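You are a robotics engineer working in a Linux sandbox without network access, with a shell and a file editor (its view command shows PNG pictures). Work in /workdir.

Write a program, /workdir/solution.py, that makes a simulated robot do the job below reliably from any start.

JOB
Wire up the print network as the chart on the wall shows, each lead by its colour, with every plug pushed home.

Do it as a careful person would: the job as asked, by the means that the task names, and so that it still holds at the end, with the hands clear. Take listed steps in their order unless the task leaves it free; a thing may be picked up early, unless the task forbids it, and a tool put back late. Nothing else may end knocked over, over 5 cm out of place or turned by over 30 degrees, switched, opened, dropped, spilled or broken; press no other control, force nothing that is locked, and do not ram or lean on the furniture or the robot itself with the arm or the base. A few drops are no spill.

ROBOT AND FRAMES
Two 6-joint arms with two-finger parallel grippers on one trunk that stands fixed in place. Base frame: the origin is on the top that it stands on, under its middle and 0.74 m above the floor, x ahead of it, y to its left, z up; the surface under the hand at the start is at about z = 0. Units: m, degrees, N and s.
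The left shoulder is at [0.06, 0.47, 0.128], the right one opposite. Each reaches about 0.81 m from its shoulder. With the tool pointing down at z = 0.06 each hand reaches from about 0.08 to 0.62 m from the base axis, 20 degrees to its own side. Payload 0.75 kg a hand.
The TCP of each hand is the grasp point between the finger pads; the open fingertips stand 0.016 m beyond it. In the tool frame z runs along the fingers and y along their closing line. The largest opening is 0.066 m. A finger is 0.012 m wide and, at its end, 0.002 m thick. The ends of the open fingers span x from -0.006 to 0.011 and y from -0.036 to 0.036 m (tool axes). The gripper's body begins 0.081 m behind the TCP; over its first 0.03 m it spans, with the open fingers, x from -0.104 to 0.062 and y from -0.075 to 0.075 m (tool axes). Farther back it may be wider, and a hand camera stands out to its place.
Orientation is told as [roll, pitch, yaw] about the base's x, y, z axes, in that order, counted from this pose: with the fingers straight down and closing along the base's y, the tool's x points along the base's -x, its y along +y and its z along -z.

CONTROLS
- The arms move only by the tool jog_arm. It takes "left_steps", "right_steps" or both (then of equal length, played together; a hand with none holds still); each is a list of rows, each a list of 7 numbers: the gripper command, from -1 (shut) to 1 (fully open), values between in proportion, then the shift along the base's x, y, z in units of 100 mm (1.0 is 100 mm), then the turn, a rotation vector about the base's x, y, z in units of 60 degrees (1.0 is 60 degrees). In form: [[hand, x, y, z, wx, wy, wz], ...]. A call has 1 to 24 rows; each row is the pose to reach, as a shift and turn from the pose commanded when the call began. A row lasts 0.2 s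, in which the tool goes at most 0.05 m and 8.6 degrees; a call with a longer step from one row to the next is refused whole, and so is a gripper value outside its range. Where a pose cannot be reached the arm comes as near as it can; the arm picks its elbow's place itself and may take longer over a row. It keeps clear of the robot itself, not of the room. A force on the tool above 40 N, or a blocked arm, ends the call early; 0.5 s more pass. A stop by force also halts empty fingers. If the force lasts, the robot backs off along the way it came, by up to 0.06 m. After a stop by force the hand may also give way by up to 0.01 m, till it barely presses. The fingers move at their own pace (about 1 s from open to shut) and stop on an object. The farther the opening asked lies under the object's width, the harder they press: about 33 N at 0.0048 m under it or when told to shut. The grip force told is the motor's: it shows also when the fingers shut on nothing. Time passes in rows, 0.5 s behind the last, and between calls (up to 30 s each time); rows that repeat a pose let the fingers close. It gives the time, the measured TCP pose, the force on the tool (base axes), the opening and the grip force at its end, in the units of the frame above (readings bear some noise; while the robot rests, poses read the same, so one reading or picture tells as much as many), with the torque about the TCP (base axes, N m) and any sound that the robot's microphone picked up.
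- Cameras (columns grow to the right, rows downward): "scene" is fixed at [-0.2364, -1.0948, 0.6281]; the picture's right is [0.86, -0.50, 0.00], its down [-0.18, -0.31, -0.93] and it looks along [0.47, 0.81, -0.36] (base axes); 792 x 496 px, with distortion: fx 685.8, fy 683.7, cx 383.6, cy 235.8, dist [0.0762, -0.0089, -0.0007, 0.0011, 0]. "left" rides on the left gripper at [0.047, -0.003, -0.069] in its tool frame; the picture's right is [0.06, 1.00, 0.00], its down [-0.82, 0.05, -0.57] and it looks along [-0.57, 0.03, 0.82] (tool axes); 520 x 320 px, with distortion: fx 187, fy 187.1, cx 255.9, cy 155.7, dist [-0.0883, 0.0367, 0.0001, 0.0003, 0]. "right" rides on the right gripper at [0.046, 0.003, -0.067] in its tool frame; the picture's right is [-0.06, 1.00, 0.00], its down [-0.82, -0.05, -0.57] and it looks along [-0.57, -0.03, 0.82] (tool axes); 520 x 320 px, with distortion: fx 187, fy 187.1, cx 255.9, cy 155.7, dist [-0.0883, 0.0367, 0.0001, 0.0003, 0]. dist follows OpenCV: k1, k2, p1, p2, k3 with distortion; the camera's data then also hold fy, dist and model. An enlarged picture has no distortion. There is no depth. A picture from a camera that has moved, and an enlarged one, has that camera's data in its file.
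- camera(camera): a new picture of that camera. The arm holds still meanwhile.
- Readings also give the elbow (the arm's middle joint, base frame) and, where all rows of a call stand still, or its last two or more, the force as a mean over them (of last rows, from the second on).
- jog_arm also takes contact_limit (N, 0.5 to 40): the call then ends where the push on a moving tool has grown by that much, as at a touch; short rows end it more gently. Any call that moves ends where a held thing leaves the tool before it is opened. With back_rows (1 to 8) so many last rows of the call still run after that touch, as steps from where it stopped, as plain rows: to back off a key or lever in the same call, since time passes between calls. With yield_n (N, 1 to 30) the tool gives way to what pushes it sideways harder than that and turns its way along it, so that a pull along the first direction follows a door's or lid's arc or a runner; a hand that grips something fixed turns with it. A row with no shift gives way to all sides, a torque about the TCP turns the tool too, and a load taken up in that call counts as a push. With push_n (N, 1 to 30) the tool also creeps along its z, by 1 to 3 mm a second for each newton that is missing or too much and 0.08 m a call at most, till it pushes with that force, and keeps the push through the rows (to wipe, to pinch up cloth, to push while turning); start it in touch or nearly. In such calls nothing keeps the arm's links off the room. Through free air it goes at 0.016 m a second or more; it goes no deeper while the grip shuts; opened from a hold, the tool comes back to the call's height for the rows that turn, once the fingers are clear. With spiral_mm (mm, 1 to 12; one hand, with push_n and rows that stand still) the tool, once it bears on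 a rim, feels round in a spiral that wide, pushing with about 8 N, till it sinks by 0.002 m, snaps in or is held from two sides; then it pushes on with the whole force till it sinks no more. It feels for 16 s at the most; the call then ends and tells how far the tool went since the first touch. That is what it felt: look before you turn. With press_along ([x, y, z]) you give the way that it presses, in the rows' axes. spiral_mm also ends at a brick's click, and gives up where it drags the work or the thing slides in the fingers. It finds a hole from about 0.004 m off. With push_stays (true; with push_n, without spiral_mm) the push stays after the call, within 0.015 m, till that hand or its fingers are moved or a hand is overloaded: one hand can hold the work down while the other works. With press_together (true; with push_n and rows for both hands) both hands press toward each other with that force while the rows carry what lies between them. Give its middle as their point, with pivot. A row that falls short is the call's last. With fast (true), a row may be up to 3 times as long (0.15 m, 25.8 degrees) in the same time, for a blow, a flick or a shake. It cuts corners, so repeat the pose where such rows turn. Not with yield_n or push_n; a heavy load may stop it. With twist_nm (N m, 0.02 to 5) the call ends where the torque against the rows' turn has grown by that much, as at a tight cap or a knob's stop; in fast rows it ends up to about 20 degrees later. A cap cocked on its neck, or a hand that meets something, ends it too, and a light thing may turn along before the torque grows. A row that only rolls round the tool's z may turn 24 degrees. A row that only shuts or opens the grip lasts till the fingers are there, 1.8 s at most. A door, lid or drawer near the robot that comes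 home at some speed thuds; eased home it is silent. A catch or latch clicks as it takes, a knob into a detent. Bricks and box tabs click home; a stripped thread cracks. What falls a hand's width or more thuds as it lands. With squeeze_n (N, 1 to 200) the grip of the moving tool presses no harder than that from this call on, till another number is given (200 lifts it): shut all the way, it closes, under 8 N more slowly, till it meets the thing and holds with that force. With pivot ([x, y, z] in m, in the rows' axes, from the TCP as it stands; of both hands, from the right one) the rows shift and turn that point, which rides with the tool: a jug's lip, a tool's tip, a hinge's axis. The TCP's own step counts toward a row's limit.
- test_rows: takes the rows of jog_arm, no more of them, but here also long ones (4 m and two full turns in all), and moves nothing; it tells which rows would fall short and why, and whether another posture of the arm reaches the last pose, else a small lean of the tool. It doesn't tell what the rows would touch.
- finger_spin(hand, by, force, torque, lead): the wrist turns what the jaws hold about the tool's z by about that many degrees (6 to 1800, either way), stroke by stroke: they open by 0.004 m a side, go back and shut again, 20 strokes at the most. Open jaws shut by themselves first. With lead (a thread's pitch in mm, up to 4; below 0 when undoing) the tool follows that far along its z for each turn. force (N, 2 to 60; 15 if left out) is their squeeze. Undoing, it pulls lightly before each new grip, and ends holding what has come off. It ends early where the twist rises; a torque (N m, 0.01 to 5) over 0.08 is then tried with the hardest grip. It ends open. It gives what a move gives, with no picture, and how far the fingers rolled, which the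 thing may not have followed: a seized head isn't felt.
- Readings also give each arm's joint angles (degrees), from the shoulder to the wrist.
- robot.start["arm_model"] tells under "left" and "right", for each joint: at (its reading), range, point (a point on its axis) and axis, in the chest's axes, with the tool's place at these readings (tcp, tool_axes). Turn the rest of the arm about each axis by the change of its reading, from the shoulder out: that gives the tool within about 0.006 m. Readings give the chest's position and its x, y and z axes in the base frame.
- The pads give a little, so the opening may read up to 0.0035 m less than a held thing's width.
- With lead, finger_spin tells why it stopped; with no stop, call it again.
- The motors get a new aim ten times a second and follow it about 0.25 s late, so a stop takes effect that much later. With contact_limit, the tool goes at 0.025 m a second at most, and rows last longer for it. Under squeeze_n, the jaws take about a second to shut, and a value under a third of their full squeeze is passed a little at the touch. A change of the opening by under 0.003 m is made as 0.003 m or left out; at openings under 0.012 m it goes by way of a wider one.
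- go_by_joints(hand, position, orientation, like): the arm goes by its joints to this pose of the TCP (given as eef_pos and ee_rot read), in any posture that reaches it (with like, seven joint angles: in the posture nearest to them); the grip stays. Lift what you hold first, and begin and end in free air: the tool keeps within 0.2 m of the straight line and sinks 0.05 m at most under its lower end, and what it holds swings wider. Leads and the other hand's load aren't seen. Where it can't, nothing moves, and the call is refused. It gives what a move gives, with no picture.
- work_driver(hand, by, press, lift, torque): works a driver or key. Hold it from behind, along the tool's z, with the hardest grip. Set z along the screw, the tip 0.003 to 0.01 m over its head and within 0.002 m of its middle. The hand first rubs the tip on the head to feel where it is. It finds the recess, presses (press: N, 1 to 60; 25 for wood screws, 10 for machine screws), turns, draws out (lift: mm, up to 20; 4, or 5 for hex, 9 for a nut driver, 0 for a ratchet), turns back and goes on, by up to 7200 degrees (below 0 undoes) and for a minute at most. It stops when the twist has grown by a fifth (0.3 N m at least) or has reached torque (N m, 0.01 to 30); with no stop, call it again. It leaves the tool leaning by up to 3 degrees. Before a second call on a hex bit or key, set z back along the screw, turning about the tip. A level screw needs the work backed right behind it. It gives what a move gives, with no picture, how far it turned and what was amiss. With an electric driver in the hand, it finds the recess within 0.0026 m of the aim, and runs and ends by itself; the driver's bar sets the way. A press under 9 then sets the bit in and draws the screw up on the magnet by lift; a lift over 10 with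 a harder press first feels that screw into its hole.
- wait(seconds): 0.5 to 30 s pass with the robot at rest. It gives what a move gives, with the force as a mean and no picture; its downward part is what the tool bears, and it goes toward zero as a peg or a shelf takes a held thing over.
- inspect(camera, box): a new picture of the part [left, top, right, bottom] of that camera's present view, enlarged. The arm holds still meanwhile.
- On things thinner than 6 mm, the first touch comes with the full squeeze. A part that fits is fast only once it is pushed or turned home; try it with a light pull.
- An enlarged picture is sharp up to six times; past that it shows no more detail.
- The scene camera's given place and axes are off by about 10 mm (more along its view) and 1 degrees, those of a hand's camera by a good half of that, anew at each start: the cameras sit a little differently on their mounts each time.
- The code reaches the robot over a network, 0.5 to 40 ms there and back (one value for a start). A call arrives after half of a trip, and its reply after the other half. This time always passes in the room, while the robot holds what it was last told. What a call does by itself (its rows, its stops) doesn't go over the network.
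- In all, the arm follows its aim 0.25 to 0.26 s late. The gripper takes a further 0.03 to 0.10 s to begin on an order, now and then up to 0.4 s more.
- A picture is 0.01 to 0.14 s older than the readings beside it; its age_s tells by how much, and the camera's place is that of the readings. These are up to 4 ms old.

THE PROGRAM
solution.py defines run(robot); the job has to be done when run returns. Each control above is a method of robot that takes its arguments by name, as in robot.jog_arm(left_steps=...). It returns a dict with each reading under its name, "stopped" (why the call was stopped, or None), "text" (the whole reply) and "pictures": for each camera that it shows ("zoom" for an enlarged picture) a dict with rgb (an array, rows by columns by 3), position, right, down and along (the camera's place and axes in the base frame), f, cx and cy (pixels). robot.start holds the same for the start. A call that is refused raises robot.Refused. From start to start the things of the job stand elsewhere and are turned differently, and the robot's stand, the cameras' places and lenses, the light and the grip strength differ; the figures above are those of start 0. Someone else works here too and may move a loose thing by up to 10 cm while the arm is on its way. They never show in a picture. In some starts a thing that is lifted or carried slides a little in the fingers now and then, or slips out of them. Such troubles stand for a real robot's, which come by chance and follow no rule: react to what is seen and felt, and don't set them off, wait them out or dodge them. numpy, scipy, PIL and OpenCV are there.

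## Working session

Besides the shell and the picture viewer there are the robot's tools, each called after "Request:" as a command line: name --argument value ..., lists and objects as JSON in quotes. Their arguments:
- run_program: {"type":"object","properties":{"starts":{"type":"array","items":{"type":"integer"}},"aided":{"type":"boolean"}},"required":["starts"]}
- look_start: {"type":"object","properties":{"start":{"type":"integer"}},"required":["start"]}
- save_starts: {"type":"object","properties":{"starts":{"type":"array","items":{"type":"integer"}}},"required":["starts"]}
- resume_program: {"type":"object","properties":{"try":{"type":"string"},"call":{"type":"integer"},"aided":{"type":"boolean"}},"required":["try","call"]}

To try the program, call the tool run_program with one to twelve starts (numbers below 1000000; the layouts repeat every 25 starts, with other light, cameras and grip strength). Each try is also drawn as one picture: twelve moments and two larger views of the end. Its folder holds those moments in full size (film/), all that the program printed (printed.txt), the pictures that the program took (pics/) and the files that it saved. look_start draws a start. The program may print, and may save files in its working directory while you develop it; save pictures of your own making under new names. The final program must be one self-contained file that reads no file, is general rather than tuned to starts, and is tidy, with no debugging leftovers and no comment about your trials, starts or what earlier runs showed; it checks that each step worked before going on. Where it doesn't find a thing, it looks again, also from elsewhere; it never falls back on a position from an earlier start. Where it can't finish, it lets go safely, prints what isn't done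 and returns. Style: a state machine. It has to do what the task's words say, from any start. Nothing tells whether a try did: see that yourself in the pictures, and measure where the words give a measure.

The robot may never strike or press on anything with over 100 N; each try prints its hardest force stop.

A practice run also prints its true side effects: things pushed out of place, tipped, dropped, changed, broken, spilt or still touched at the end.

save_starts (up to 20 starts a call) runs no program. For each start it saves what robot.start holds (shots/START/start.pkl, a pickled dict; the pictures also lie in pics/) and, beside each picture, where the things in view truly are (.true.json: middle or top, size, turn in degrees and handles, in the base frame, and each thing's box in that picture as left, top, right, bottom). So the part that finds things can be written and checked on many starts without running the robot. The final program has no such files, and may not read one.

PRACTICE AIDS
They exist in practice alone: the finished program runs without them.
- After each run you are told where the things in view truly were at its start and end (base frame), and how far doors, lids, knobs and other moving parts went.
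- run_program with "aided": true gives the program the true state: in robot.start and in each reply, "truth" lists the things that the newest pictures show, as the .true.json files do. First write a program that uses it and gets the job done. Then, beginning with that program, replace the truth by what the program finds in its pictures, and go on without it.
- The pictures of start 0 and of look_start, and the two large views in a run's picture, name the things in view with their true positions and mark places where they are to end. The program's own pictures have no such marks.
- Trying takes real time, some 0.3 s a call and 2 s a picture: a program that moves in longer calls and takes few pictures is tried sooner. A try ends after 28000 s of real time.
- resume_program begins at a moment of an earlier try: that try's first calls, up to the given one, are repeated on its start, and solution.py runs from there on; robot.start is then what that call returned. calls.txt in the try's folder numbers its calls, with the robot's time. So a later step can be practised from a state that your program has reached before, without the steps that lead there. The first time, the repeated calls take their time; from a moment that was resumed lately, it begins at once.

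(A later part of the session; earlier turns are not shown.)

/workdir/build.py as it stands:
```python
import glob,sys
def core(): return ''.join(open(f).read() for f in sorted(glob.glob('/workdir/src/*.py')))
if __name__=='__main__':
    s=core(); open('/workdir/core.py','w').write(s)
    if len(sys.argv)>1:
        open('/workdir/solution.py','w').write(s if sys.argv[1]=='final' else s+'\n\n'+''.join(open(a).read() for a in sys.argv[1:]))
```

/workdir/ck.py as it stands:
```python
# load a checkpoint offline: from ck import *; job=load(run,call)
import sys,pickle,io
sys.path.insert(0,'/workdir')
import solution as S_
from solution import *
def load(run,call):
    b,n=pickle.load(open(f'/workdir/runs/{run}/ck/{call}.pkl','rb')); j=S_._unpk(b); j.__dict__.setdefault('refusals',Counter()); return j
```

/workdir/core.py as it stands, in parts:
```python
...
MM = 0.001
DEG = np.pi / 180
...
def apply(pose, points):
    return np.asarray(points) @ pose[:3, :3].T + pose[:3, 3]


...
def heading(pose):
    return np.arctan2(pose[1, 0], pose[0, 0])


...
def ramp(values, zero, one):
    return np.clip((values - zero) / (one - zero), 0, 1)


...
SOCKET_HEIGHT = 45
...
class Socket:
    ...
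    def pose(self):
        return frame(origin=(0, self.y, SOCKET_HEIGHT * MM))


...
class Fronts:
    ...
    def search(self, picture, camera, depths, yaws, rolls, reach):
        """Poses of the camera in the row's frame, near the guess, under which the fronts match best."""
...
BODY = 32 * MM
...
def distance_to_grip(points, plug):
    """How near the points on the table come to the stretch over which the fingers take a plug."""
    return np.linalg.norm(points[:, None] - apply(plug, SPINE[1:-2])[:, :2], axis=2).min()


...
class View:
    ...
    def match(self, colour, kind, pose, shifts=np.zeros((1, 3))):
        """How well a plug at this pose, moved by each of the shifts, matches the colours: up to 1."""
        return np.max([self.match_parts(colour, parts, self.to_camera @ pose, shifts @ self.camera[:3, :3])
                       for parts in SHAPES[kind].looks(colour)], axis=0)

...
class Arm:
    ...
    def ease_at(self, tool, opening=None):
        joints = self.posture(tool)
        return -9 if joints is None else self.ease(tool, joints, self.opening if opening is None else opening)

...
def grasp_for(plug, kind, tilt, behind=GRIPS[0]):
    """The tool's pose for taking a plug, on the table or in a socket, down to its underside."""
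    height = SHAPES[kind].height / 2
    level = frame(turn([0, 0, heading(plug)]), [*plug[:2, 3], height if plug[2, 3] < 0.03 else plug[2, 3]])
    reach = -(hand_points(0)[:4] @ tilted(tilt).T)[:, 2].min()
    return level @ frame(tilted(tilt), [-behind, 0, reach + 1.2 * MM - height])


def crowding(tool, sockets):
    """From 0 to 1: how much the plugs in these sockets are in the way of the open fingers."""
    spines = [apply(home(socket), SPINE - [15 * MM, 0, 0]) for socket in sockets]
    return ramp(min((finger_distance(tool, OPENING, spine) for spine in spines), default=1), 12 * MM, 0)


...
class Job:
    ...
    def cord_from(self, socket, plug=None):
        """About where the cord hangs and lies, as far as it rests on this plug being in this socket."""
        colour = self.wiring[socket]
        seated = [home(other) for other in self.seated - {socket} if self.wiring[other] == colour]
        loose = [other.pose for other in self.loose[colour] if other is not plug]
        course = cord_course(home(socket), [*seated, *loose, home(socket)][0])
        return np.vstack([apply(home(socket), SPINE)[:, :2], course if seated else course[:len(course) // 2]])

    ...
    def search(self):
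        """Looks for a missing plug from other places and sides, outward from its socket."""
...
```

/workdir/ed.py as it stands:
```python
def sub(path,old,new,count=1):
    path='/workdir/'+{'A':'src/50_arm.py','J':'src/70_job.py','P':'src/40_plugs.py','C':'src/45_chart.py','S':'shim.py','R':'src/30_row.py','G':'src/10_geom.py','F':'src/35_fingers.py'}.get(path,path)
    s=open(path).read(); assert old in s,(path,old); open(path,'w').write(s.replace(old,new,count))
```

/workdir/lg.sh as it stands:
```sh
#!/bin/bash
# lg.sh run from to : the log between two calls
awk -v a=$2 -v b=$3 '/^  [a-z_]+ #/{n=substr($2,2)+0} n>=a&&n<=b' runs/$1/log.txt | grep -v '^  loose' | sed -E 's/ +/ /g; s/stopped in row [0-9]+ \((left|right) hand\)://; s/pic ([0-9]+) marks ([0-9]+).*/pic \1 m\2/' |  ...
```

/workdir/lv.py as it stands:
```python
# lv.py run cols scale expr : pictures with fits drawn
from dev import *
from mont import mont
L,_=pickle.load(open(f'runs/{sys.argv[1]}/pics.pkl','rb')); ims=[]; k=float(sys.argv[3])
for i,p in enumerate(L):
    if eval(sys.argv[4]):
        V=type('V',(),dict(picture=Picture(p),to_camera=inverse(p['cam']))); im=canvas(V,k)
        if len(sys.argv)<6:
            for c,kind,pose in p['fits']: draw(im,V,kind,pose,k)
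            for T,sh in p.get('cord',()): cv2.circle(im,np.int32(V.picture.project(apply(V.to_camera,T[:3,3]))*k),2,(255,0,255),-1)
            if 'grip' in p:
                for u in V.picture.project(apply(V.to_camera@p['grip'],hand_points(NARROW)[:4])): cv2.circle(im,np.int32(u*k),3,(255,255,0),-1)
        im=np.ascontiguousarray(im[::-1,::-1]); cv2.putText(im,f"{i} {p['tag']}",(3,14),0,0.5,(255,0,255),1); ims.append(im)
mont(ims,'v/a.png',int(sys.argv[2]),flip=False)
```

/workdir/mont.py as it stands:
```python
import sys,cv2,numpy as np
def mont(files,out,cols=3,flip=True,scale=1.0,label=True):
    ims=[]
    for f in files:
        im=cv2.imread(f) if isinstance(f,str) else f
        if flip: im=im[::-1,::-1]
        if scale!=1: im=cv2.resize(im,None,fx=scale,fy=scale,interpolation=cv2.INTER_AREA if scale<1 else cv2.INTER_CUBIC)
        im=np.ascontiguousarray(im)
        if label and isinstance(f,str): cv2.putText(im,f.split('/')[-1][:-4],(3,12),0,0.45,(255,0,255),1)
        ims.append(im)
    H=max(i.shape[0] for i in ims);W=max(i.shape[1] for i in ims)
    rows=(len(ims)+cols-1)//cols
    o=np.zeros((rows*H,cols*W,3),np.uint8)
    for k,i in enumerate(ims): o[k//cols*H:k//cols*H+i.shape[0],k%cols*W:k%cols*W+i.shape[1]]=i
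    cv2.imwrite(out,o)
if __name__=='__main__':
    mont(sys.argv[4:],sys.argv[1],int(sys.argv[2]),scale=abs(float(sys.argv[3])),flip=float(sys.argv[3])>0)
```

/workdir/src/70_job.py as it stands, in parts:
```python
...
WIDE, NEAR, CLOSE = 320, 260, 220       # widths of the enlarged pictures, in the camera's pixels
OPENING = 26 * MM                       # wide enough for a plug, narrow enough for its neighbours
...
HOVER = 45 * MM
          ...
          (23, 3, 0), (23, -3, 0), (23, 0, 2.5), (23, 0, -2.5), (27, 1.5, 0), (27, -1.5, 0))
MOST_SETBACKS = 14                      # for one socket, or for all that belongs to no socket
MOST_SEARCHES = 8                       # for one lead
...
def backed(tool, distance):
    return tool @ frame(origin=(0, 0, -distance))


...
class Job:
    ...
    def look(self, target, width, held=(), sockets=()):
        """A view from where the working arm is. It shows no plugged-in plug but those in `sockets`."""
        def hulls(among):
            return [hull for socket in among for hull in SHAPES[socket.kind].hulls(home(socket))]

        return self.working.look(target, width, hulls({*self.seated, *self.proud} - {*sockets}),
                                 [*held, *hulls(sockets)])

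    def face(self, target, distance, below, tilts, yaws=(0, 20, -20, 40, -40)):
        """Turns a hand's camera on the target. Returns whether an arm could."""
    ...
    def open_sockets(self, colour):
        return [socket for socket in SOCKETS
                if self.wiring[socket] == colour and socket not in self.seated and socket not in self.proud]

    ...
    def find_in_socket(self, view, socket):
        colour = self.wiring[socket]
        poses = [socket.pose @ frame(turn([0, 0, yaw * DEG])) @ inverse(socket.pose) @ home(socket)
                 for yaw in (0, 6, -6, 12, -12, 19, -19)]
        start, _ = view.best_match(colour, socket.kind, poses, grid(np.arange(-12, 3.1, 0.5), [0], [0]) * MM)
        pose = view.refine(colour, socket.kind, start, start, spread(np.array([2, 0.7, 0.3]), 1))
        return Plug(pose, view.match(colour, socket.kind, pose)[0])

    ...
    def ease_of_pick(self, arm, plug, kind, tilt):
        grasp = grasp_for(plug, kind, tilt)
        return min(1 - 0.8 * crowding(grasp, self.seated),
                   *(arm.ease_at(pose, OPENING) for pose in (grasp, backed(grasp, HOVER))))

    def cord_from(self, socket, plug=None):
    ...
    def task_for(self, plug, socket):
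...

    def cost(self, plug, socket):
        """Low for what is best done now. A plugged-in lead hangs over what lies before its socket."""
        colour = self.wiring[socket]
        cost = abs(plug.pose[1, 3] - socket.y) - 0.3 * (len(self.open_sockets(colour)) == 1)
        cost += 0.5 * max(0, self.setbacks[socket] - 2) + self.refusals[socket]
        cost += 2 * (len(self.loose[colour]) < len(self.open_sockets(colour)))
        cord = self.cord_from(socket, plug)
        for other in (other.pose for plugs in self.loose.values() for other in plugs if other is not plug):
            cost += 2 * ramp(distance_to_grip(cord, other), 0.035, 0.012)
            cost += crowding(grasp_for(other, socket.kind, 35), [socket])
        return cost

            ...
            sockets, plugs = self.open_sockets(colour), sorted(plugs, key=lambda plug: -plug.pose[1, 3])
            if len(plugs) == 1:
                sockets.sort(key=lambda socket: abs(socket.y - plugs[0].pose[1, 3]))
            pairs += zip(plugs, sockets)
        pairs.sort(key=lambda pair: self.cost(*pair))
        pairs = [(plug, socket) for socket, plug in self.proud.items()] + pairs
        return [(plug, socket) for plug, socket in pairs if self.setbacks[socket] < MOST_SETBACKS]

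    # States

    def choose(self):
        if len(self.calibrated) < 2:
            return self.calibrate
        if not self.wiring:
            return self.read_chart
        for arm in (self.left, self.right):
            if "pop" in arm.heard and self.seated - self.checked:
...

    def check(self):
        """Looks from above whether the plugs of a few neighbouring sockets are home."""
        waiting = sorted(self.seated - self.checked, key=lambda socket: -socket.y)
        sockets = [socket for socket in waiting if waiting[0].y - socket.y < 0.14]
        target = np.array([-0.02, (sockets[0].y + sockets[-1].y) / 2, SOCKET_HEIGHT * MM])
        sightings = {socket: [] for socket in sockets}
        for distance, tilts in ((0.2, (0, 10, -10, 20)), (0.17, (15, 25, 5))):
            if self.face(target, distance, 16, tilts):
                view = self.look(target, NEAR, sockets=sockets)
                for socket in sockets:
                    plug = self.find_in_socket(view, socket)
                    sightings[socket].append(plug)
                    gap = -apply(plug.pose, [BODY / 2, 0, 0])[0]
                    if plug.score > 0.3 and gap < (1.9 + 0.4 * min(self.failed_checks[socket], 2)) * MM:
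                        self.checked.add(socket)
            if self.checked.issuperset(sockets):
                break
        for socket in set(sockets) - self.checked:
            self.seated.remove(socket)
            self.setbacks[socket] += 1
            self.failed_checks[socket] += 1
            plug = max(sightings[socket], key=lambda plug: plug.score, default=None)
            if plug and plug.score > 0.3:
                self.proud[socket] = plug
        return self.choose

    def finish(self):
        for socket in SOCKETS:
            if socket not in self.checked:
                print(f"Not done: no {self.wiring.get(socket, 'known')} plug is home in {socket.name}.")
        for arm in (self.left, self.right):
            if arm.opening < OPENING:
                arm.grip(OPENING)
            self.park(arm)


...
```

View /workdir/v/a.png

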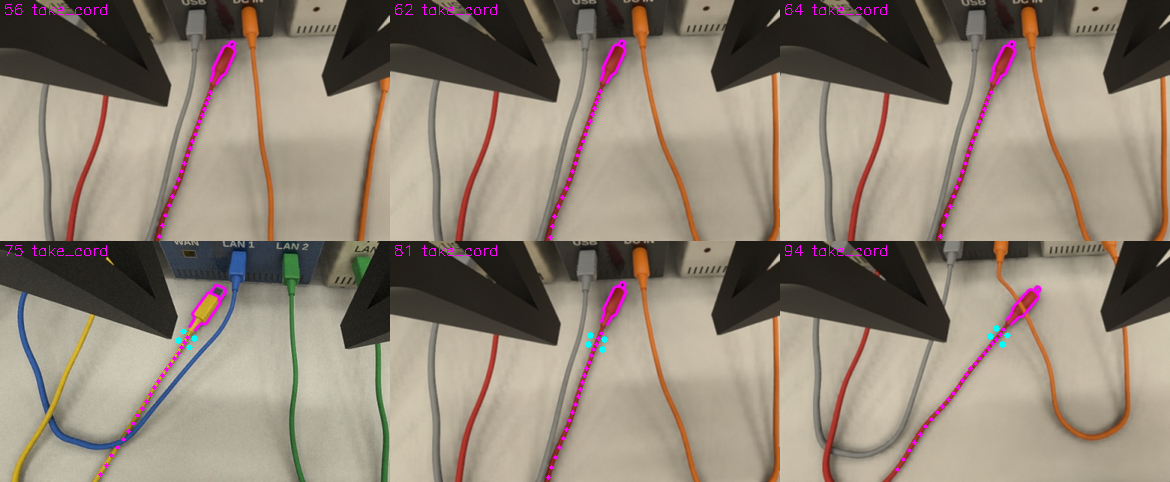

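```bash
cd /workdir && python3 sm.py 060_start71 v | cut -c1-75; grep "  loose" runs/060_start71/log.txt | cut -c1-260 | head -9
```

```text
### 060_start71 ['END 737.8 462 seated 14 checked 14']
#36 green GATEWAY LAN 2 left 30 (-120,-47,7;26) 0.98 h(4.,-10.9,1.5|0.93) a
#62 black DISK USB left 30 (-76,304,6;26) 0.97 h(3.5,-14.1,-0.2|1.00) at(-1
#84 black COMPUTER USB left 30 (-54,259,6;-1) 0.93 h(8.8,-14.6,0.1|0.96) at
#104 blue COMPUTER LAN left 30 (-146,180,7;6) 0.96 h(3.8,-11.9,-0.4|1.00) a
#128 green PRINT SERVER LAN left 30 (-50,-115,7;-11) 0.98 h(2.6,-12.2,0.1|0
#150 grey PRINT SERVER USB right 30 (-93,-166,6;-27) 0.70 h(5.7,-15.,-0.6|0
#174 red PRINT SERVER DC IN right 35 (-42,-265,7;16) 0.99 h(3.3,-11.4,-0.3|
#197 grey LABEL PRINTER USB right 30 (-91,-252,6;-36) 0.63 RU0/26/0.18 h(7.
#217 orange LABEL PRINTER DC IN right 30 (-36,-437,7;-13) 0.96 h(4.,-10.,0.
#239 red POWER DC A right 30 INDIRECT-CORD (-34,-315,7;-22) 0.98 !!take_cor
#245 orange POWER DC B right 30 (-52,-488,7;-26) 0.96 h(2.7,-10.6,0.3|1.00)
#268 red POWER DC A right 30 INDIRECT-CORD (-34,-314,7;-22) 0.98 !!take_cor
#274 red POWER DC A right 40 INDIRECT-CORD (-34,-314,7;-22) 0.98 !!take_cor
#280 yellow MODEM OUT left 30 (-52,72,7;16) 0.94 h(4.6,-11.8,1.|0.90) at(-3
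#305 blue GATEWAY LAN 1 left 25 (-116,101,7;-46) 0.99 RU-44/3/0.00 h(2.9,-1
#329 yellow GATEWAY WAN left 30 INDIRECT-CORD (-36,26,7;-6) 0.95
#340 yellow GATEWAY WAN left 30 (-71,47,7;-28) 0.96 h(4.9,-10.8,0.7|0.96) a
#362 red POWER DC A right 25 INDIRECT-CORD (-34,-314,7;-22) 0.98 << heard: 
  SEARCH #388
#390 grey LABEL PRINTER USB right 35 (-65,-337,6;-26) 0.86 RU41/15/0.01 h(3
#417 red POWER DC A right 30 INDIRECT-CORD (-79,-352,7;-33) 0.84
#428 red POWER DC A right 30 (-107,-335,7;-38) 0.99 h(3.5,-11.1,-0.1|0.93) 
  check 30 LABEL PRINTER USB:-12°/3.2/0.00 LABEL PRINTER USB:-0°/14.0/0.00
  loose 
  loose 
  loose 
  loose red(-42,-266,17,1.0;-27,-318,16,1.0) ora(-48,-490,-13,1.0;-36,-438,-13,1.0) yel(-50,73,17,0.9;-36,21,18,0.9) gre(-98,-95,25,1.0;-120,-47,25,1.0) blu(-141,127,5,1.0;-146,180,5,1.0) bla(-53,255,26,1.0;-76,304,26,1.0) gre(-93,-166,-31,0.6;-121,-213,-29,0.
  loose red(-43,-265,16,1.0;-27,-317,16,1.0) ora(-48,-490,-13,1.0;-36,-438,-13,1.0) yel(-51,73,17,1.0;-35,21,17,1.0) gre(-50,-115,-11,1.0) blu(-142,126,5,1.0;-146,180,5,1.0) bla(-53,255,26,1.0;-76,304,26,1.0) gre(-121,-214,-30,0.8;-93,-166,-27,0.7)
  loose red(-43,-265,16,1.0;-27,-317,16,1.0) ora(-48,-490,-13,1.0;-36,-438,-13,1.0) yel(-51,74,16,1.0;-35,21,17,1.0) gre(-50,-115,-11,1.0) blu(-141,127,4,1.0;-146,180,6,1.0) bla(-54,259,-1,0.9) gre(-121,-214,-30,0.8;-93,-166,-27,0.7)
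  loose red(-43,-265,16,1.0;-27,-317,16,1.0) ora(-48,-490,-13,1.0;-36,-438,-13,1.0) yel(-51,74,16,1.0;-35,21,17,1.0) gre(-50,-115,-11,1.0) blu(-141,127,4,1.0;-146,180,6,1.0) gre(-121,-214,-30,0.8;-93,-166,-27,0.7)
  loose red(-43,-265,16,1.0;-27,-317,16,1.0) ora(-48,-490,-13,1.0;-36,-438,-13,1.0) yel(-51,73,17,1.0;-35,21,17,0.9) gre(-50,-115,-11,1.0) blu(-116,101,-46,1.0) gre(-121,-214,-30,0.8;-93,-166,-27,0.7)
  loose red(-43,-265,16,1.0;-27,-317,16,1.0) ora(-48,-490,-13,1.0;-36,-438,-13,1.0) yel(-51,73,17,1.0;-35,21,17,0.9) blu(-116,101,-46,1.0) gre(-121,-214,-30,0.8;-93,-166,-27,0.7)
```

```bash
cd /workdir && cat > t22.py <<'EOF'
import glob,re,sys
from ck import *
n=0
for d in sorted(sum((glob.glob(f'runs/{p}_*') for p in sys.argv[1:]),[])):
    L=open(d+'/log.txt').read().split('\n')
    heads=[(i,l) for i,l in enumerate(L) if l.startswith('==')]
    for k,(i,l) in enumerate(heads):
        m=re.match(r'  approach #(\d+)',L[i+1])
        if not m: continue
        try: job=load(d[5:],int(m[1]))
        except Exception: continue
        t=job.task
        if t is None or t.socket in job.proud: continue
        n+=1
        cord=job.cord_from(t.socket,t.plug)
        for c,ps in job.loose.items():
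            for o in ps:
                if o is t.plug or c==t.colour: continue
                a=ramp(distance_to_grip(cord,o.pose),0.035,0.012); b=crowding(grasp_for(o.pose,t.kind,35),[t.socket])
                if 2*a+b>1.2:
                    # fate: next task on this colour near this place
                    fate=''
                    for (j,h),(j2,_) in zip(heads[k+1:],heads[k+2:]+[(len(L),'')]):
                        if h.split()[1]==c:
                            x=[float(v) for v in re.search(r'\[([^\]]*)\]',h)[1].split()]
                            if np.hypot(x[0]-o.pose[0,3]*1e3,x[1]-o.pose[1,3]*1e3)<25:
                                blk='\n'.join(L[j:j2]); fate+=('C' if 'take_cord #' in blk else 'g')+('!' if 'SETBACK' in blk else '')+('R' if re.search('RUNUP -?[1-9]',blk) else '')+' '
                    print(d[5:],'#'+m[1],t.socket.name,'buries',c,'(%.0f,%.0f)'%tuple(o.pose[:2,3]*1e3),'a %.1f b %.1f'%(a,b),'->',fate)
print(n)
EOF
python3 t22.py 051 059 060 | cut -c4-120
```

```text
_start29 #322 MODEM OUT buries blue (-153,106) a 1.0 b 0.0 -> g!R 
_start29 #348 GATEWAY LAN 1 buries yellow (-39,27) a 0.4 b 1.0 -> g 
_start29 #362 GATEWAY WAN buries blue (-142,78) a 0.9 b 0.0 -> g 
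_start30 #277 POWER DC A buries orange (-77,-382) a 0.5 b 0.4 -> g 
_start30 #323 LABEL PRINTER USB buries red (-130,-286) a 1.0 b 0.0 -> g!R g!R g!R 
_start33 #325 LABEL PRINTER USB buries red (-123,-244) a 0.8 b 0.0 -> gR 
_start40 #297 LABEL PRINTER DC IN buries red (-77,-316) a 0.9 b 0.8 -> C! C! C! C! C! C! C! C! g 
_start40 #366 PRINT SERVER DC IN buries grey (-62,-208) a 1.0 b 0.6 -> g C 
_start40 #394 LABEL PRINTER USB buries red (-74,-319) a 0.6 b 0.6 -> g 
_start40 #408 LABEL PRINTER USB buries red (-73,-320) a 0.6 b 0.9 -> g 
_start43 #235 LABEL PRINTER DC IN buries red (-33,-312) a 0.2 b 1.0 -> C 
_start46 #187 PRINT SERVER DC IN buries grey (-92,-251) a 0.9 b 0.0 -> gR 
_start46 #213 LABEL PRINTER DC IN buries red (-36,-315) a 0.3 b 1.0 -> C 
_start46 #273 POWER DC A buries grey (-92,-251) a 1.0 b 0.0 -> gR 
_start46 #318 MODEM OUT buries blue (-116,101) a 1.0 b 0.0 -> gR 
_start46 #342 GATEWAY LAN 1 buries yellow (-36,26) a 0.4 b 1.0 -> C 
_start47 #289 MODEM OUT buries blue (-44,149) a 0.6 b 1.0 -> C 
_start47 #314 GATEWAY WAN buries blue (-44,149) a 0.6 b 0.0 -> C 
_start50 #266 PRINT SERVER DC IN buries grey (-54,-199) a 0.7 b 0.7 -> g 
_start52 #201 GATEWAY LAN 1 buries yellow (-74,21) a 0.7 b 0.0 -> g C 
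_start52 #289 LABEL PRINTER DC IN buries red (-53,-313) a 0.9 b 1.0 -> C 
_start52 #348 LABEL PRINTER USB buries red (-118,-292) a 1.0 b 0.0 -> g 
_start54 #333 MODEM OUT buries blue (-154,106) a 1.0 b 0.0 -> g!R 
_start54 #360 GATEWAY LAN 1 buries yellow (-39,27) a 0.4 b 1.0 -> g 
_start54 #374 GATEWAY WAN buries blue (-126,88) a 0.9 b 0.0 -> g 
_start55 #297 LABEL PRINTER DC IN buries red (-111,-331) a 1.0 b 0.0 -> g 
_start55 #342 LABEL PRINTER USB buries red (-130,-286) a 1.0 b 0.0 -> g 
_start57 #334 PRINT SERVER DC IN buries grey (-79,-249) a 1.0 b 0.6 -> gR 
_start60 #305 GATEWAY LAN 1 buries yellow (-40,39) a 0.1 b 1.0 -> C g 
_start62 #321 LABEL PRINTER USB buries red (-31,-257) a 0.3 b 1.0 -> g g 
_start62 #328 LABEL PRINTER USB buries red (-31,-257) a 0.3 b 1.0 -> g g 
_start62 #336 LABEL PRINTER USB buries red (-31,-257) a 0.3 b 1.0 -> g g 
_start62 #344 LABEL PRINTER USB buries red (-31,-257) a 0.3 b 1.0 -> g g 
_start62 #362 PRINT SERVER DC IN buries grey (-61,-228) a 1.0 b 0.1 -> g! 
_start62 #484 PRINT SERVER DC IN buries grey (-42,-172) a 0.4 b 1.0 -> C C! C! C 
_start63 #325 PRINT SERVER DC IN buries grey (-60,-209) a 1.0 b 0.8 -> g 
_start65 #315 LABEL PRINTER DC IN buries red (-78,-316) a 0.8 b 0.8 -> g 
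_start65 #360 LABEL PRINTER USB buries red (-114,-277) a 1.0 b 0.0 -> gR 
_start68 #229 LABEL PRINTER DC IN buries red (-34,-312) a 0.2 b 1.0 -> C 
_start69 #318 MODEM OUT buries blue (-79,149) a 0.6 b 0.0 -> 
_start69 #344 GATEWAY WAN buries blue (-58,133) a 1.0 b 0.0 -> g 
_start71 #174 PRINT SERVER DC IN buries grey (-91,-253) a 0.8 b 0.0 -> g 
_start71 #197 LABEL PRINTER USB buries red (-34,-316) a 0.5 b 1.0 -> C! C! C! C 
_start71 #217 LABEL PRINTER DC IN buries red (-34,-316) a 0.4 b 1.0 -> C! C! C! C 
_start71 #280 MODEM OUT buries blue (-116,101) a 1.0 b 0.0 -> gR 
_start71 #305 GATEWAY LAN 1 buries yellow (-36,26) a 0.4 b 1.0 -> C 
```

```bash
cd /workdir && cat > /tmp/e2.py <<'EOF'
from ed import sub
sub('J','''                   *(arm.ease_at(pose, OPENING) for pose in (grasp, backed(grasp, HOVER))))
''','''                   *(arm.ease_at(backed(grasp, back), OPENING) for back in np.linspace(0, HOVER, 4)))
''')
s=open('/workdir/src/70_job.py').read()
a=s.index('    def cost(self, plug, socket):'); b=s.index('    # States')
s=s[:a]+'''    def hindrance(self, plug, socket, others):
        """For each of the other plugs: how much this one, once plugged in, hangs over it and crowds it."""
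        cord = self.cord_from(socket, plug)
        return [(2 * ramp(distance_to_grip(cord, other.pose), 0.035, 0.012)
                 + crowding(grasp_for(other.pose, socket.kind, 35), [socket])) * (other is not plug)
                for other in others]

    def cost(self, plug, socket, caused, suffered):
        """Low for what is best done now. Of plugs that hinder each other, one has to go first."""
        colour = self.wiring[socket]
        cost = caused - min(caused, suffered) / 2 + abs(plug.pose[1, 3] - socket.y)
        cost += 0.2 * max(0, self.setbacks[socket] - 2) + 0.3 * self.refusals[socket]
        left = len(self.open_sockets(colour))
        return cost - 0.3 * (left == 1) + 2 * (len(self.loose[colour]) < left)

    def pairs(self):
        """The plugs that are not home yet, each with its socket, the most pressing first."""
        pairs = []
        for colour, plugs in self.loose.items():
            sockets, plugs = self.open_sockets(colour), sorted(plugs, key=lambda plug: -plug.pose[1, 3])
            if len(plugs) == 1:
                sockets.sort(key=lambda socket: abs(socket.y - plugs[0].pose[1, 3]))
            pairs += zip(plugs, sockets)
        table = np.array([self.hindrance(*pair, [plug for plug, _ in pairs]) for pair in pairs])
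        costs = [self.cost(*pair, table[index].sum(), table[:, index].sum()) for index, pair in enumerate(pairs)]
        pairs = [(plug, socket) for socket, plug in self.proud.items()] + [pairs[index] for index in np.argsort(costs)]
        return [(plug, socket) for plug, socket in pairs if self.setbacks[socket] < MOST_SETBACKS]

'''+s[b:]
a=s.index('    def check(self):'); b=s.index('    def finish(self):')
s=s[:a]+'''    def sight(self, sockets, distance, tilts):
        """Looks down on the plugs in these sockets and returns them. Those that are home count as checked."""
        target = np.array([-0.02, (sockets[0].y + sockets[-1].y) / 2, SOCKET_HEIGHT * MM])
        if not self.face(target, distance, 22, tilts):
            return []
        view = self.look(target, NEAR, sockets=sockets)
        plugs = [self.find_in_socket(view, socket) for socket in sockets]
        for socket, plug in zip(sockets, plugs):
            gap = -apply(plug.pose, [BODY / 2, 0, 0])[0]
            if plug.score > 0.3 and gap < (1.9 + 0.4 * min(self.failed_checks[socket], 2)) * MM:
                self.checked.add(socket)
        return plugs

    def check(self):
        """Looks whether the plugs of a few neighbouring sockets are home, and at a doubtful one by itself."""
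        waiting = sorted(self.seated - self.checked, key=lambda socket: -socket.y)
        sockets = [socket for socket in waiting if waiting[0].y - socket.y < 0.14]
        self.sight(sockets, 0.2, (5, 15, -5, 25))
        for socket in sockets:
            plugs = []
            for distance, tilts in ((0.17, (20, 30, 10)), (0.2, (5, 15, -5, 25))):
                plugs += [] if socket in self.checked else self.sight([socket], distance, tilts)
            if socket not in self.checked:
                self.seated.remove(socket)
                self.setbacks[socket] += 1
                self.failed_checks[socket] += 1
                plug = max(plugs, key=lambda plug: plug.score, default=None)
                if plug and plug.score > 0.3:
                    self.proud[socket] = plug
        return self.choose

'''+s[b:]
s=s.replace('MOST_SETBACKS = 14 ','MOST_SETBACKS = 22 ')
open('/workdir/src/70_job.py','w').write(s)
EOF
PYTHONPATH=/workdir python3 /tmp/e2.py && awk 'length>119 {print FILENAME": "FNR": "length}' src/*.py; python3 build.py shim.py; cat > t23.py <<'EOF'
from ck import *
for run,call in (('060_start71',36),('060_start71',174),('060_start71',197),('060_start71',217),('060_start62',321),('060_start62',362),('060_start62',484),('051_start40',297)):
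    job=load(run,call); P=job.pairs()
    print(run,call,[(s.name,'%.0f,%.0f'%tuple(p.pose[:2,3]*1e3)) for p,s in P[:4]]); t=job.task_for(*P[0]); print('   ',t.tilt,t.direct,t.by_cord)
EOF
python3 t23.py; grep -n "^  check #" runs/060_start67/log.txt | head -1;  grep -n "^  check #" runs/060_start61/log.txt
```

```text
060_start71 36 [('GATEWAY LAN 2', '-120,-47'), ('DISK USB', '-76,304'), ('PRINT SERVER USB', '-93,-166'), ('COMPUTER USB', '-53,255')]
    30 True False
060_start71 174 [('PRINT SERVER DC IN', '-42,-265'), ('MODEM OUT', '-52,72'), ('LABEL PRINTER DC IN', '-35,-438'), ('POWER DC A', '-27,-317')]
    35 True False
060_start71 197 [('LABEL PRINTER USB', '-91,-252'), ('LABEL PRINTER DC IN', '-36,-437'), ('MODEM OUT', '-52,72'), ('GATEWAY LAN 1', '-116,101')]
    30 True False
060_start71 217 [('LABEL PRINTER DC IN', '-36,-437'), ('MODEM OUT', '-52,72'), ('POWER DC A', '-34,-316'), ('GATEWAY LAN 1', '-116,101')]
    30 True False
060_start62 321 [('LABEL PRINTER USB', '-38,-205'), ('PRINT SERVER DC IN', '-31,-257')]
    10 False True
060_start62 362 [('PRINT SERVER DC IN', '-48,-255'), ('LABEL PRINTER USB', '-61,-228')]
    35 True False
060_start62 484 [('PRINT SERVER DC IN', '-43,-243'), ('LABEL PRINTER USB', '-42,-172')]
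    35 True False
051_start40 297 [('LABEL PRINTER DC IN', '-60,-390'), ('POWER DC A', '-77,-316'), ('LABEL PRINTER USB', '-63,-209'), ('PRINT SERVER DC IN', '-108,-272')]
    25 True False
450:  check #356 t=572.3 
481:  check #406 t=654.4 
488:  check #409 t=658.5 
495:  check #411 t=661.0 
525:  check #431 t=688.4 
532:  check #434 t=693.5 
539:  check #436 t=695.9 
546:  check #438 t=699.0 
553:  check #441 t=705.4 
```

```bash
cd /workdir && cat > t23.py <<'EOF'
from ck import *
np.set_printoptions(precision=1,suppress=True)
for run,call in (('060_start71',197),('060_start71',217),('060_start62',362),('051_start40',297)):
    job=load(run,call); P=job.pairs()
    T=np.array([job.hindrance(*p,[q for q,_ in P]) for p in P])
    print(run,call)
    for i,(p,s) in enumerate(P): print('  %-20s %4.0f %4.0f %4.0f'%(s.name,*p.pose[:2,3]*1e3,heading(p.pose)/DEG),T[i],'%.2f'%job.cost(p,s,T[i].sum(),T[:,i].sum()))
EOF
python3 t23.py
```

```text
060_start71 197
  LABEL PRINTER USB     -91 -252  -36 [0. 0. 0. 0. 0. 0. 2.] 0.78
  LABEL PRINTER DC IN   -36 -437  -13 [0.  0.  0.  0.  0.  0.  1.8] 0.97
  MODEM OUT             -52   72   16 [0. 0. 0. 2. 0. 0. 0.] 1.06
  GATEWAY LAN 1        -116  101  -46 [0.  0.  0.  0.  2.8 0.  0. ] 1.62
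  GATEWAY WAN           -35   21   16 [0. 0. 3. 0. 0. 0. 0.] 1.62
  POWER DC B            -48 -490  -13 [0.  2.1 0.  0.  0.  0.  0. ] 2.17
  POWER DC A            -34 -316   -7 [2.  2.5 0.  0.  0.  0.  0. ] 2.36
060_start71 217
  LABEL PRINTER DC IN   -36 -437  -13 [0.  0.  1.8 0.  0.  0. ] 0.97
  MODEM OUT             -52   72   16 [0. 0. 0. 2. 0. 0.] 1.06
  POWER DC A            -34 -316   -7 [2.5 0.  0.  0.  0.  0. ] 1.39
  GATEWAY LAN 1        -116  101  -46 [0.  0.  0.  0.  2.8 0. ] 1.62
  GATEWAY WAN           -35   21   16 [0. 3. 0. 0. 0. 0.] 1.62
  POWER DC B            -48 -490  -13 [2.1 0.  0.  0.  0.  0. ] 2.17
060_start62 362
  PRINT SERVER DC IN    -48 -255   17 [0.  2.1] 1.08
  LABEL PRINTER USB     -61 -228   49 [1.6 0. ] 1.16
051_start40 297
  LABEL PRINTER DC IN   -60 -390    9 [0.  2.6 0.  0. ] 1.18
  POWER DC A            -77 -316   35 [2.2 0.  0.  0. ] 1.22
  LABEL PRINTER USB     -63 -209    2 [0. 1. 0. 2.] 1.51
  PRINT SERVER DC IN   -108 -272   35 [0.  0.  2.5 0. ] 1.59
```

```bash
cd /workdir && cat > /tmp/e3.py <<'EOF'
from ed import sub
sub('J','''    def hindrance(self, plug, socket, others):
        """For each of the other plugs: how much this one, once plugged in, hangs over it and crowds it."""
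        cord = self.cord_from(socket, plug)
        return [(2 * ramp(distance_to_grip(cord, other.pose), 0.035, 0.012)
                 + crowding(grasp_for(other.pose, socket.kind, 35), [socket])) * (other is not plug)
                for other in others]
''','''    def hindrance(self, plug, socket, others):
        """For each of the other plugs: how much this one, once plugged in, hangs over it and crowds it."""
        cord = self.cord_from(socket, plug)
        return np.array([(2 * ramp(distance_to_grip(cord, other.pose), 0.035, 0.012)
                          + crowding(grasp_for(other.pose, socket.kind, 35), [socket])) * (other is not plug)
                         for other in others])
''')
sub('J','''        table = np.array([self.hindrance(*pair, [plug for plug, _ in pairs]) for pair in pairs])
''','''        plugs = [plug for plug, _ in pairs]
        hemmed_in = sum(self.hindrance(None, socket, plugs) for socket in self.seated)
        table = np.array([self.hindrance(*pair, plugs) * (1 + hemmed_in / 2) for pair in pairs])
''')
EOF
PYTHONPATH=/workdir python3 /tmp/e3.py; python3 build.py shim.py; cat > t23.py <<'EOF'
from ck import *
import time
for run,call in (('060_start71',36),('060_start71',174),('060_start71',197),('060_start71',217),('060_start62',321),('060_start62',362),('060_start62',484),('051_start40',297),('060_start67',356)):
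    job=load(run,call); t0=time.time(); P=job.pairs()
    print(run,call,'%.2f s'%(time.time()-t0),[(s.name,'%.0f,%.0f'%tuple(p.pose[:2,3]*1e3)) for p,s in P[:3]])
EOF
python3 t23.py; echo '{"resume":["060_start67",356]}' > cfg.json
```

```text
060_start71 36 0.04 s [('GATEWAY LAN 2', '-120,-47'), ('DISK USB', '-76,304'), ('PRINT SERVER USB', '-93,-166')]
060_start71 174 0.03 s [('PRINT SERVER DC IN', '-42,-265'), ('MODEM OUT', '-52,72'), ('LABEL PRINTER DC IN', '-35,-438')]
060_start71 197 0.03 s [('LABEL PRINTER USB', '-91,-252'), ('LABEL PRINTER DC IN', '-36,-437'), ('MODEM OUT', '-52,72')]
060_start71 217 0.02 s [('POWER DC A', '-34,-316'), ('MODEM OUT', '-52,72'), ('GATEWAY LAN 1', '-116,101')]
060_start62 321 0.02 s [('LABEL PRINTER USB', '-38,-205'), ('PRINT SERVER DC IN', '-31,-257')]
060_start62 362 0.02 s [('PRINT SERVER DC IN', '-48,-255'), ('LABEL PRINTER USB', '-61,-228')]
060_start62 484 0.02 s [('LABEL PRINTER USB', '-42,-172'), ('PRINT SERVER DC IN', '-43,-243')]
051_start40 297 0.02 s [('LABEL PRINTER DC IN', '-60,-390'), ('POWER DC A', '-77,-316'), ('LABEL PRINTER USB', '-63,-209')]
060_start67 356 0.01 s []
```

Request:
resume_program --try "060_start67" --call 356

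```text
start 67: the program ran to its end; ended at 594 s after 14 calls; force stops 0; side effects: none; picture: runs/061_start67/film.png
truly, at the start (base frame, m): black usb lead middle [0.321, 0.328, 0.003]; black usb plug middle [0.436, 0.354, 0.006], turned -91.0 degrees; black usb plug middle [0.435, 0.3, 0.006], turned -91.0 degrees; blue network lead middle [0.285, 0.203, 0.003]; blue network plug middle [0.393, 0.254, 0.007], turned -77.0 degrees; blue network plug middle [0.405, 0.201, 0.007], turned -77.0 degrees; yellow network lead middle [0.312, 0.132, 0.003]; yellow network plug middle [0.429, 0.163, 0.007], turned -88.0 degrees; yellow network plug middle [0.43, 0.109, 0.007], turned -88.0 degrees; green network lead middle [0.244, -0.051, 0.003]; green network plug middle [0.331, 0.031, 0.007], turned -59.0 degrees; green network plug middle [0.359, -0.015, 0.007], turned -59.0 degrees; grey usb lead middle [0.264, -0.162, 0.004]; grey usb plug middle [0.356, -0.088, 0.006], turned -63.0 degrees; grey usb plug middle [0.379, -0.136, 0.006], turned -65.0 degrees; red power lead middle [0.226, -0.227, 0.003]
truly, at the end (base frame, m): black usb lead middle [0.337, 0.348, 0.025]; blue network lead middle [0.348, 0.15, 0.027]; blue network plug middle [0.451, 0.251, 0.046], turned -90.0 degrees; blue network plug middle [0.451, 0.047, 0.046], turned -90.0 degrees; yellow network lead middle [0.338, 0.129, 0.021]; yellow network plug middle [0.451, 0.176, 0.046], turned -90.0 degrees; yellow network plug middle [0.451, 0.101, 0.046], turned -90.0 degrees; green network lead middle [0.337, -0.045, 0.023]; green network plug middle [0.451, -0.007, 0.045], turned -91.0 degrees; green network plug middle [0.451, -0.08, 0.046], turned -89.0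 degrees; grey usb lead middle [0.339, -0.187, 0.023]; grey usb plug middle [0.449, -0.126, 0.045], turned -90.0 degrees; grey usb plug middle [0.449, -0.244, 0.046], turned -90.0 degrees; red power lead middle [0.346, -0.274, 0.027]; red power plug middle [0.45, -0.172, 0.047], turned -89.0 degrees; red power plug middle [0.45, -0.367, 0.046], turned -90.0 degrees
```

```bash
cd /workdir && grep "INSOCKET\|pic\|END" runs/061_start67/log.txt | cut -c1-90; python3 lv.py 061_start67 3 0.7 'True'
```

```text
    pic 0 marks 663 663 [-0.4  0.5 -0.2 -0.   0.1 -0.2] chi 1
    INSOCKET DISK USB yaw -0 out 0.5 score 0.68
    INSOCKET COMPUTER USB yaw 0 out 0.8 score 0.77
    INSOCKET COMPUTER LAN yaw 0 out 0.7 score 0.97
    pic 1 marks 394 394 [-0.2  0.3  1.1 -0.   0.  -0.1] chi 2
    INSOCKET MODEM OUT yaw -0 out 0.5 score 0.98
    INSOCKET GATEWAY WAN yaw -0 out 0.6 score 0.99
    INSOCKET GATEWAY LAN 1 yaw -0 out 0.7 score 0.80
    pic 2 marks 1067 1067 [ 0.3  0.5  0.4  0.   0.  -0. ] chi 1
    INSOCKET GATEWAY LAN 2 yaw -1 out 1.3 score 1.00
    INSOCKET PRINT SERVER LAN yaw 1 out 0.4 score 0.97
    INSOCKET PRINT SERVER USB yaw -0 out 1.1 score 0.58
    pic 3 marks 862 862 [ 0.2  0.4  1.8  0.   0.2 -0.1] chi 6
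    INSOCKET PRINT SERVER DC IN yaw 1 out 0.1 score 1.00
    INSOCKET LABEL PRINTER USB yaw 0 out 0.3 score 0.97
    INSOCKET LABEL PRINTER DC IN yaw 1 out 0.2 score 0.89
    pic 4 marks 528 528 [-0.3 -0.3  0.1  0.   0.1 -0. ] chi 1
    INSOCKET POWER DC A yaw 1 out 0.2 score 1.00
    INSOCKET POWER DC B yaw 0 out 0.1 score 1.00
END 593.8 370 seated 14 checked 14
```

View /workdir/v/a.png

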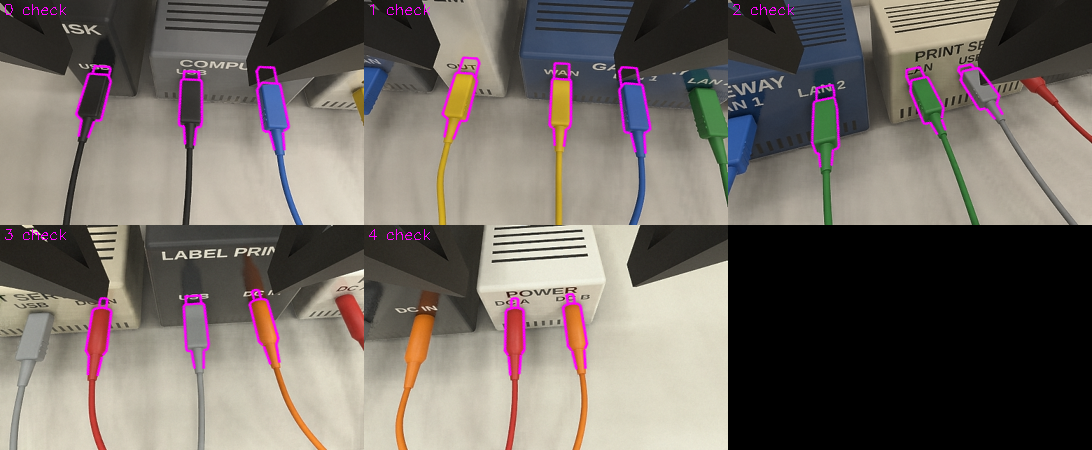

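```bash
cd /workdir && ./lg.sh 060_start66 280 350 150 | grep -A3 "^ enter\|^ push" | grep -v "^--" | cut -c1-200; grep "INSOCKET PRINT SERVER USB" runs/060_start66/log.txt; cat > t24.py <<'EOF'
import glob,re,sys
for d in sorted(sum((glob.glob(f'runs/{p}_*') for p in sys.argv[1:]),[])):
    L=open(d+'/log.txt').read().split('\n'); head=''
    for i,l in enumerate(L):
        if l.startswith('=='): head=' '.join(l.split()[1:5])
        if l.startswith('  enter #'):
            j=next(k for k in range(i+1,len(L)) if re.match(r'  \w+ #',L[k]))
            blk='\n'.join(L[i+1:j]); tips=re.findall(r'tip \[([^\]]*)\]',blk)
            if not tips or 'sank' in blk or 'snap' in blk: continue
            x=[float(v) for v in tips[-1].split()]
            k=next(k for k in range(j+1,len(L)) if re.match(r'  \w+ #',L[k]))
            if x[0]<4.2: print('%5.1f %5.1f %5.1f'%tuple(x[:3]),d[5:],head,L[j].split()[0],'%d'%(k-j-1),'snap' if 'snap' in '\n'.join(L[j:k]) else '')
EOF
python3 t24.py 051 059 060 | sort -n | tail -32
```

```text
 enter #281 t=456.4 
 #282 tip [ 2.8 0.5 -0.3 -0.5 2.7 2.5] F [ -7.8 0.9 -11.1] gap 14.8 the right went: [0.0042, -0.0015, 0.0007]
 #283 tip [ 2.7 0.8 -0.5 -0.5 2.8 2.6] F [-0.4 -1.8 -0.4] gap 14.8  the force on the tool changed by as much as was asked; the commanded pose now lies
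 withdraw #283 t=474.7 
 enter #294 t=485.6 
 #295 tip [ 2.4 -0.1 1.6 -1.5 2.8 2.4] F [-9.4 6.5 1.9] gap 14.8 the right went: [0.0031, -0.0014, 0.0023]
 #296 tip [ 2.4 0.1 1.6 -1.5 2.8 2.3] F [ 0.4 -1.4 -1.8] gap 14.8  the force on the tool changed by as much as was asked; the commanded pose now lies 
 withdraw #296 t=504.1 
 enter #310 t=517.3 
 #311 tip [ 2.9 -0. 0.4 -0.8 2.2 1.3] F [-10.3 4.9 -0.3] gap 14.8 the right went: [0.0045, -0.0014, -0.0005]
 #312 tip [ 2.9 0.3 0.3 -0.7 2.3 1.4] F [-0.4 -0.5 -1.7] gap 14.8  the force on the tool changed by as much as was asked; the commanded pose now lies 
 withdraw #312 t=535.7 
 enter #327 t=549.8 
 #328 tip [-1.4 3.9 1.4 -0.6 2.1 4.6] F [-12.3 8.4 1.5] gap 14.8 the right went: [0.0008, -0.0032, 0.0039]
 #329 tip [-1.6 4.1 1.1 -0.7 2.1 4.7] F [ 0.3 -0.4 -1.2] gap 14.8  the force on the tool changed by as much as was asked; the commanded pose now lies 
 withdraw #329 t=568.5 
    INSOCKET PRINT SERVER USB yaw 5 out -0.3 score 0.74
 -1.6   4.1   1.1 060_start66 grey PRINT SERVER USB withdraw 2 
 -1.4  -3.6   1.7 060_start65 blue GATEWAY LAN 1 withdraw 2 
 -1.3   5.3  -0.5 051_start33 grey PRINT SERVER USB withdraw 2 
 -0.7   4.4  -1.5 059_start55 grey PRINT SERVER USB withdraw 2 
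  0.2   0.4   1.0 060_start65 grey PRINT SERVER USB withdraw 2 
  0.3  -4.3  -1.1 059_start59 blue COMPUTER LAN left withdraw 2 
  0.9   0.9   2.3 059_start49 grey PRINT SERVER USB withdraw 2 
  1.5   0.3   2.4 051_start45 grey PRINT SERVER USB withdraw 2 
  1.6   0.7   3.2 059_start48 grey PRINT SERVER USB withdraw 2 
  2.0   0.4   1.7 051_start40 grey PRINT SERVER USB withdraw 2 
  2.4   0.1   1.6 060_start66 grey PRINT SERVER USB withdraw 2 
  2.4   0.5   1.0 059_start50 grey PRINT SERVER USB withdraw 2 
  2.7   0.8  -0.5 060_start66 grey PRINT SERVER USB withdraw 2 
  2.9   0.1   0.6 051_start45 red PRINT SERVER DC withdraw 2 
  2.9   0.3   0.3 060_start66 grey PRINT SERVER USB withdraw 2 
  2.9   0.4   0.2 051_start39 grey PRINT SERVER USB withdraw 2 
  3.1  -0.1   1.6 051_start45 red PRINT SERVER DC push 3 snap
  3.2   0.3   0.3 059_start50 grey PRINT SERVER USB push 4 snap
  3.2   0.7  -1.0 051_start41 grey PRINT SERVER USB push 4 snap
  3.2   1.1  -0.2 060_start62 grey PRINT SERVER USB push 3 snap
  3.3   0.5  -0.0 051_start42 grey PRINT SERVER USB push 2 snap
  3.5   0.2  -0.7 051_start44 grey PRINT SERVER USB push 3 snap
  3.5   0.5   0.4 060_start61 grey PRINT SERVER USB push 3 snap
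  3.6  -0.0   0.9 051_start46 red PRINT SERVER DC push 2 snap
  3.7  -0.0   0.0 051_start46 grey PRINT SERVER USB push 3 snap
  3.8   0.0   0.8 060_start65 red PRINT SERVER DC push 2 snap
  3.9   0.3  -2.2 060_start69 red PRINT SERVER DC push 5 snap
  3.9  -0.1  -0.7 060_start68 grey PRINT SERVER USB push 2 snap
  4.1   0.3  -0.1 060_start66 red PRINT SERVER DC push 3 snap
  4.1   0.5   0.1 059_start49 grey PRINT SERVER USB push 3 snap
```

```bash
cd /workdir && ./lg.sh 060_start66 329 372 150 | grep -v "^ pic\|err" | cut -c1-130; python3 - <<'EOF'
import re
L=open('/workdir/runs/060_start66/log.txt').read().split('\n')
i=[k for k,l in enumerate(L) if 'INSOCKET PRINT SERVER USB' in l][0]; print(L[i-3][:30])
EOF
```

```text
 withdraw #329 t=568.5 
 #330 tip [-26.7 18.4 0.8 0.6 1.2 2.4] F [-0.9 -2.1 3. ] gap 14.8 
 #331 tip [-39. -1.1 7.8 0. -0. -0.1] F [ 4.8 9.3 -3.5] gap 14.8 
 put_down #331 t=570.6 
 spot [ -90. -174.2 0. ]
 release #333 t=573.5 
 choose #337 t=578.1 
== grey PRINT SERVER USB right 30 [ -89.5 -174.2 6.1 1. 0.5 29.5] 0.85
 approach #337 t=578.1 
 cord 6 6 6 6
 grasp #340 t=582.5 
 lift #343 t=586.1 
 examine #345 t=588.5 
 held [ 4.8 0. -14.4 -0.1 -0.3 -0.3] 1.00 was 1.00 [ 3.5 -14. -0.8] gap 14.8 33.5
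 align #347 t=590.9 
 #348 tip [-39.7 1.3 20.6 0. 0.2 0.4] F [ 4.9 10.8 -2.3] gap 14.8 
 #349 tip [-15.5 -2.1 7.9 -0. 0.1 0.3] F [-4.9 -8.4 0.5] gap 14.8 
 held [ 5.1 -0. -14.5 -0.4 -1.3 -0.4] 0.99 was 0.99 [ 4.8 -14.4 -0.3] gap 14.8 32.9
 #351 tip [-8.1 -1.7 4.6 0.1 0. -0.3] F [-4.6 -8.3 1.5] gap 14.8 
 #352 tip [-4.4 0.8 3.7 0.2 -0.1 -0.1] F [-3.9 -7.7 -0.9] gap 14.8 
 #353 tip [-3. -0.5 2.3 -0.3 -0. 0.4] F [-3.8 -6.4 1.2] gap 14.8 
 #354 tip [-2.3 0.2 2.1 0. -0.1 0. ] F [-3.1 -5.9 1.5] gap 14.8 
 #355 tip [-2.1 -0. 1.6 0.1 -0.1 -0.2] F [-2.3 -3. 0.5] gap 14.8 
 #356 tip [-1.5 -1.3 1.5 -0.2 -0.1 -0.2] F [-0.6 -1.3 1.8] gap 14.8 
 enter #356 t=599.2 
 #357 tip [ 4.6 -0.3 0.6 -1.2 2.7 4.3] F [-12.7 5. 0. ] gap 14.8 the right went: [0.0051, -0.0023, 0.0017]
 #358 tip [ 6.8 0.2 0.4 -0.9 2.5 4.3] F [ 1.9 -1.2 -5.1] gap 14.8 heard: snap  the force on the tool changed by as much as was ask
 push #358 t=617.9 
 #359 tip [ 6.7 0.2 0.4 -0.9 2.5 4.3] F [ 1.6 -0.9 -4.3] gap 14.8 
 release #359 t=618.6 
 choose #361 t=622.1 
== green PRINT SERVER LAN right 30 [-112.8 -57.4 7.2 0.9 0.5 6.4] 0.99
 approach #361 t=622.1 
 cord 6 6 6 6
 grasp #364 t=625.1 
 lift #367 t=628.7 
 examine #369 t=630.9 
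 held [ 3.9 -0. -13.1 -0.2 -0. -0.8] 0.92 was 0.92 [ 3.4 -12.6 0.8] gap 13.7 32.7
 align #371 t=632.7 
 #372 tip [-41.8 -0.2 17.5 -0.5 0.3 0.5] F [ 2.6 8.2 -0.3] gap 13.7 
 #373 tip [-12.6 -0.4 8.9 0.3 -0. 0.2] F [-3.6 -5.8 0.9] gap 13.7 
 held [ 4. 0. -13.1 -0.4 -0.1 -0.9] 0.95 was 0.94 [ 3.9 -13.1 -0. ] gap 13.7 32.6
 #375 tip [-8.5 -1.4 2.9 0.1 0.2 -0.1] F [-5.6 -9. 0.8] gap 13.7 
 #376 tip [-6.1 0. 3.2 0.1 -0.2 0.1] F [-4.7 -9.5 0.8] gap 13.7 
 #377 tip [-2.9 -1.1 2.1 -0.4 0.2 0.2] F [-5.1 -9.9 -0.2] gap 13.7 
 #378 tip [-1.3 -1.2 2.4 -0.2 0.2 -0.2] F [-5.4 -9.3 0.5] gap 13.7 
    pic 94 marks 1114 1114 [ 0
```

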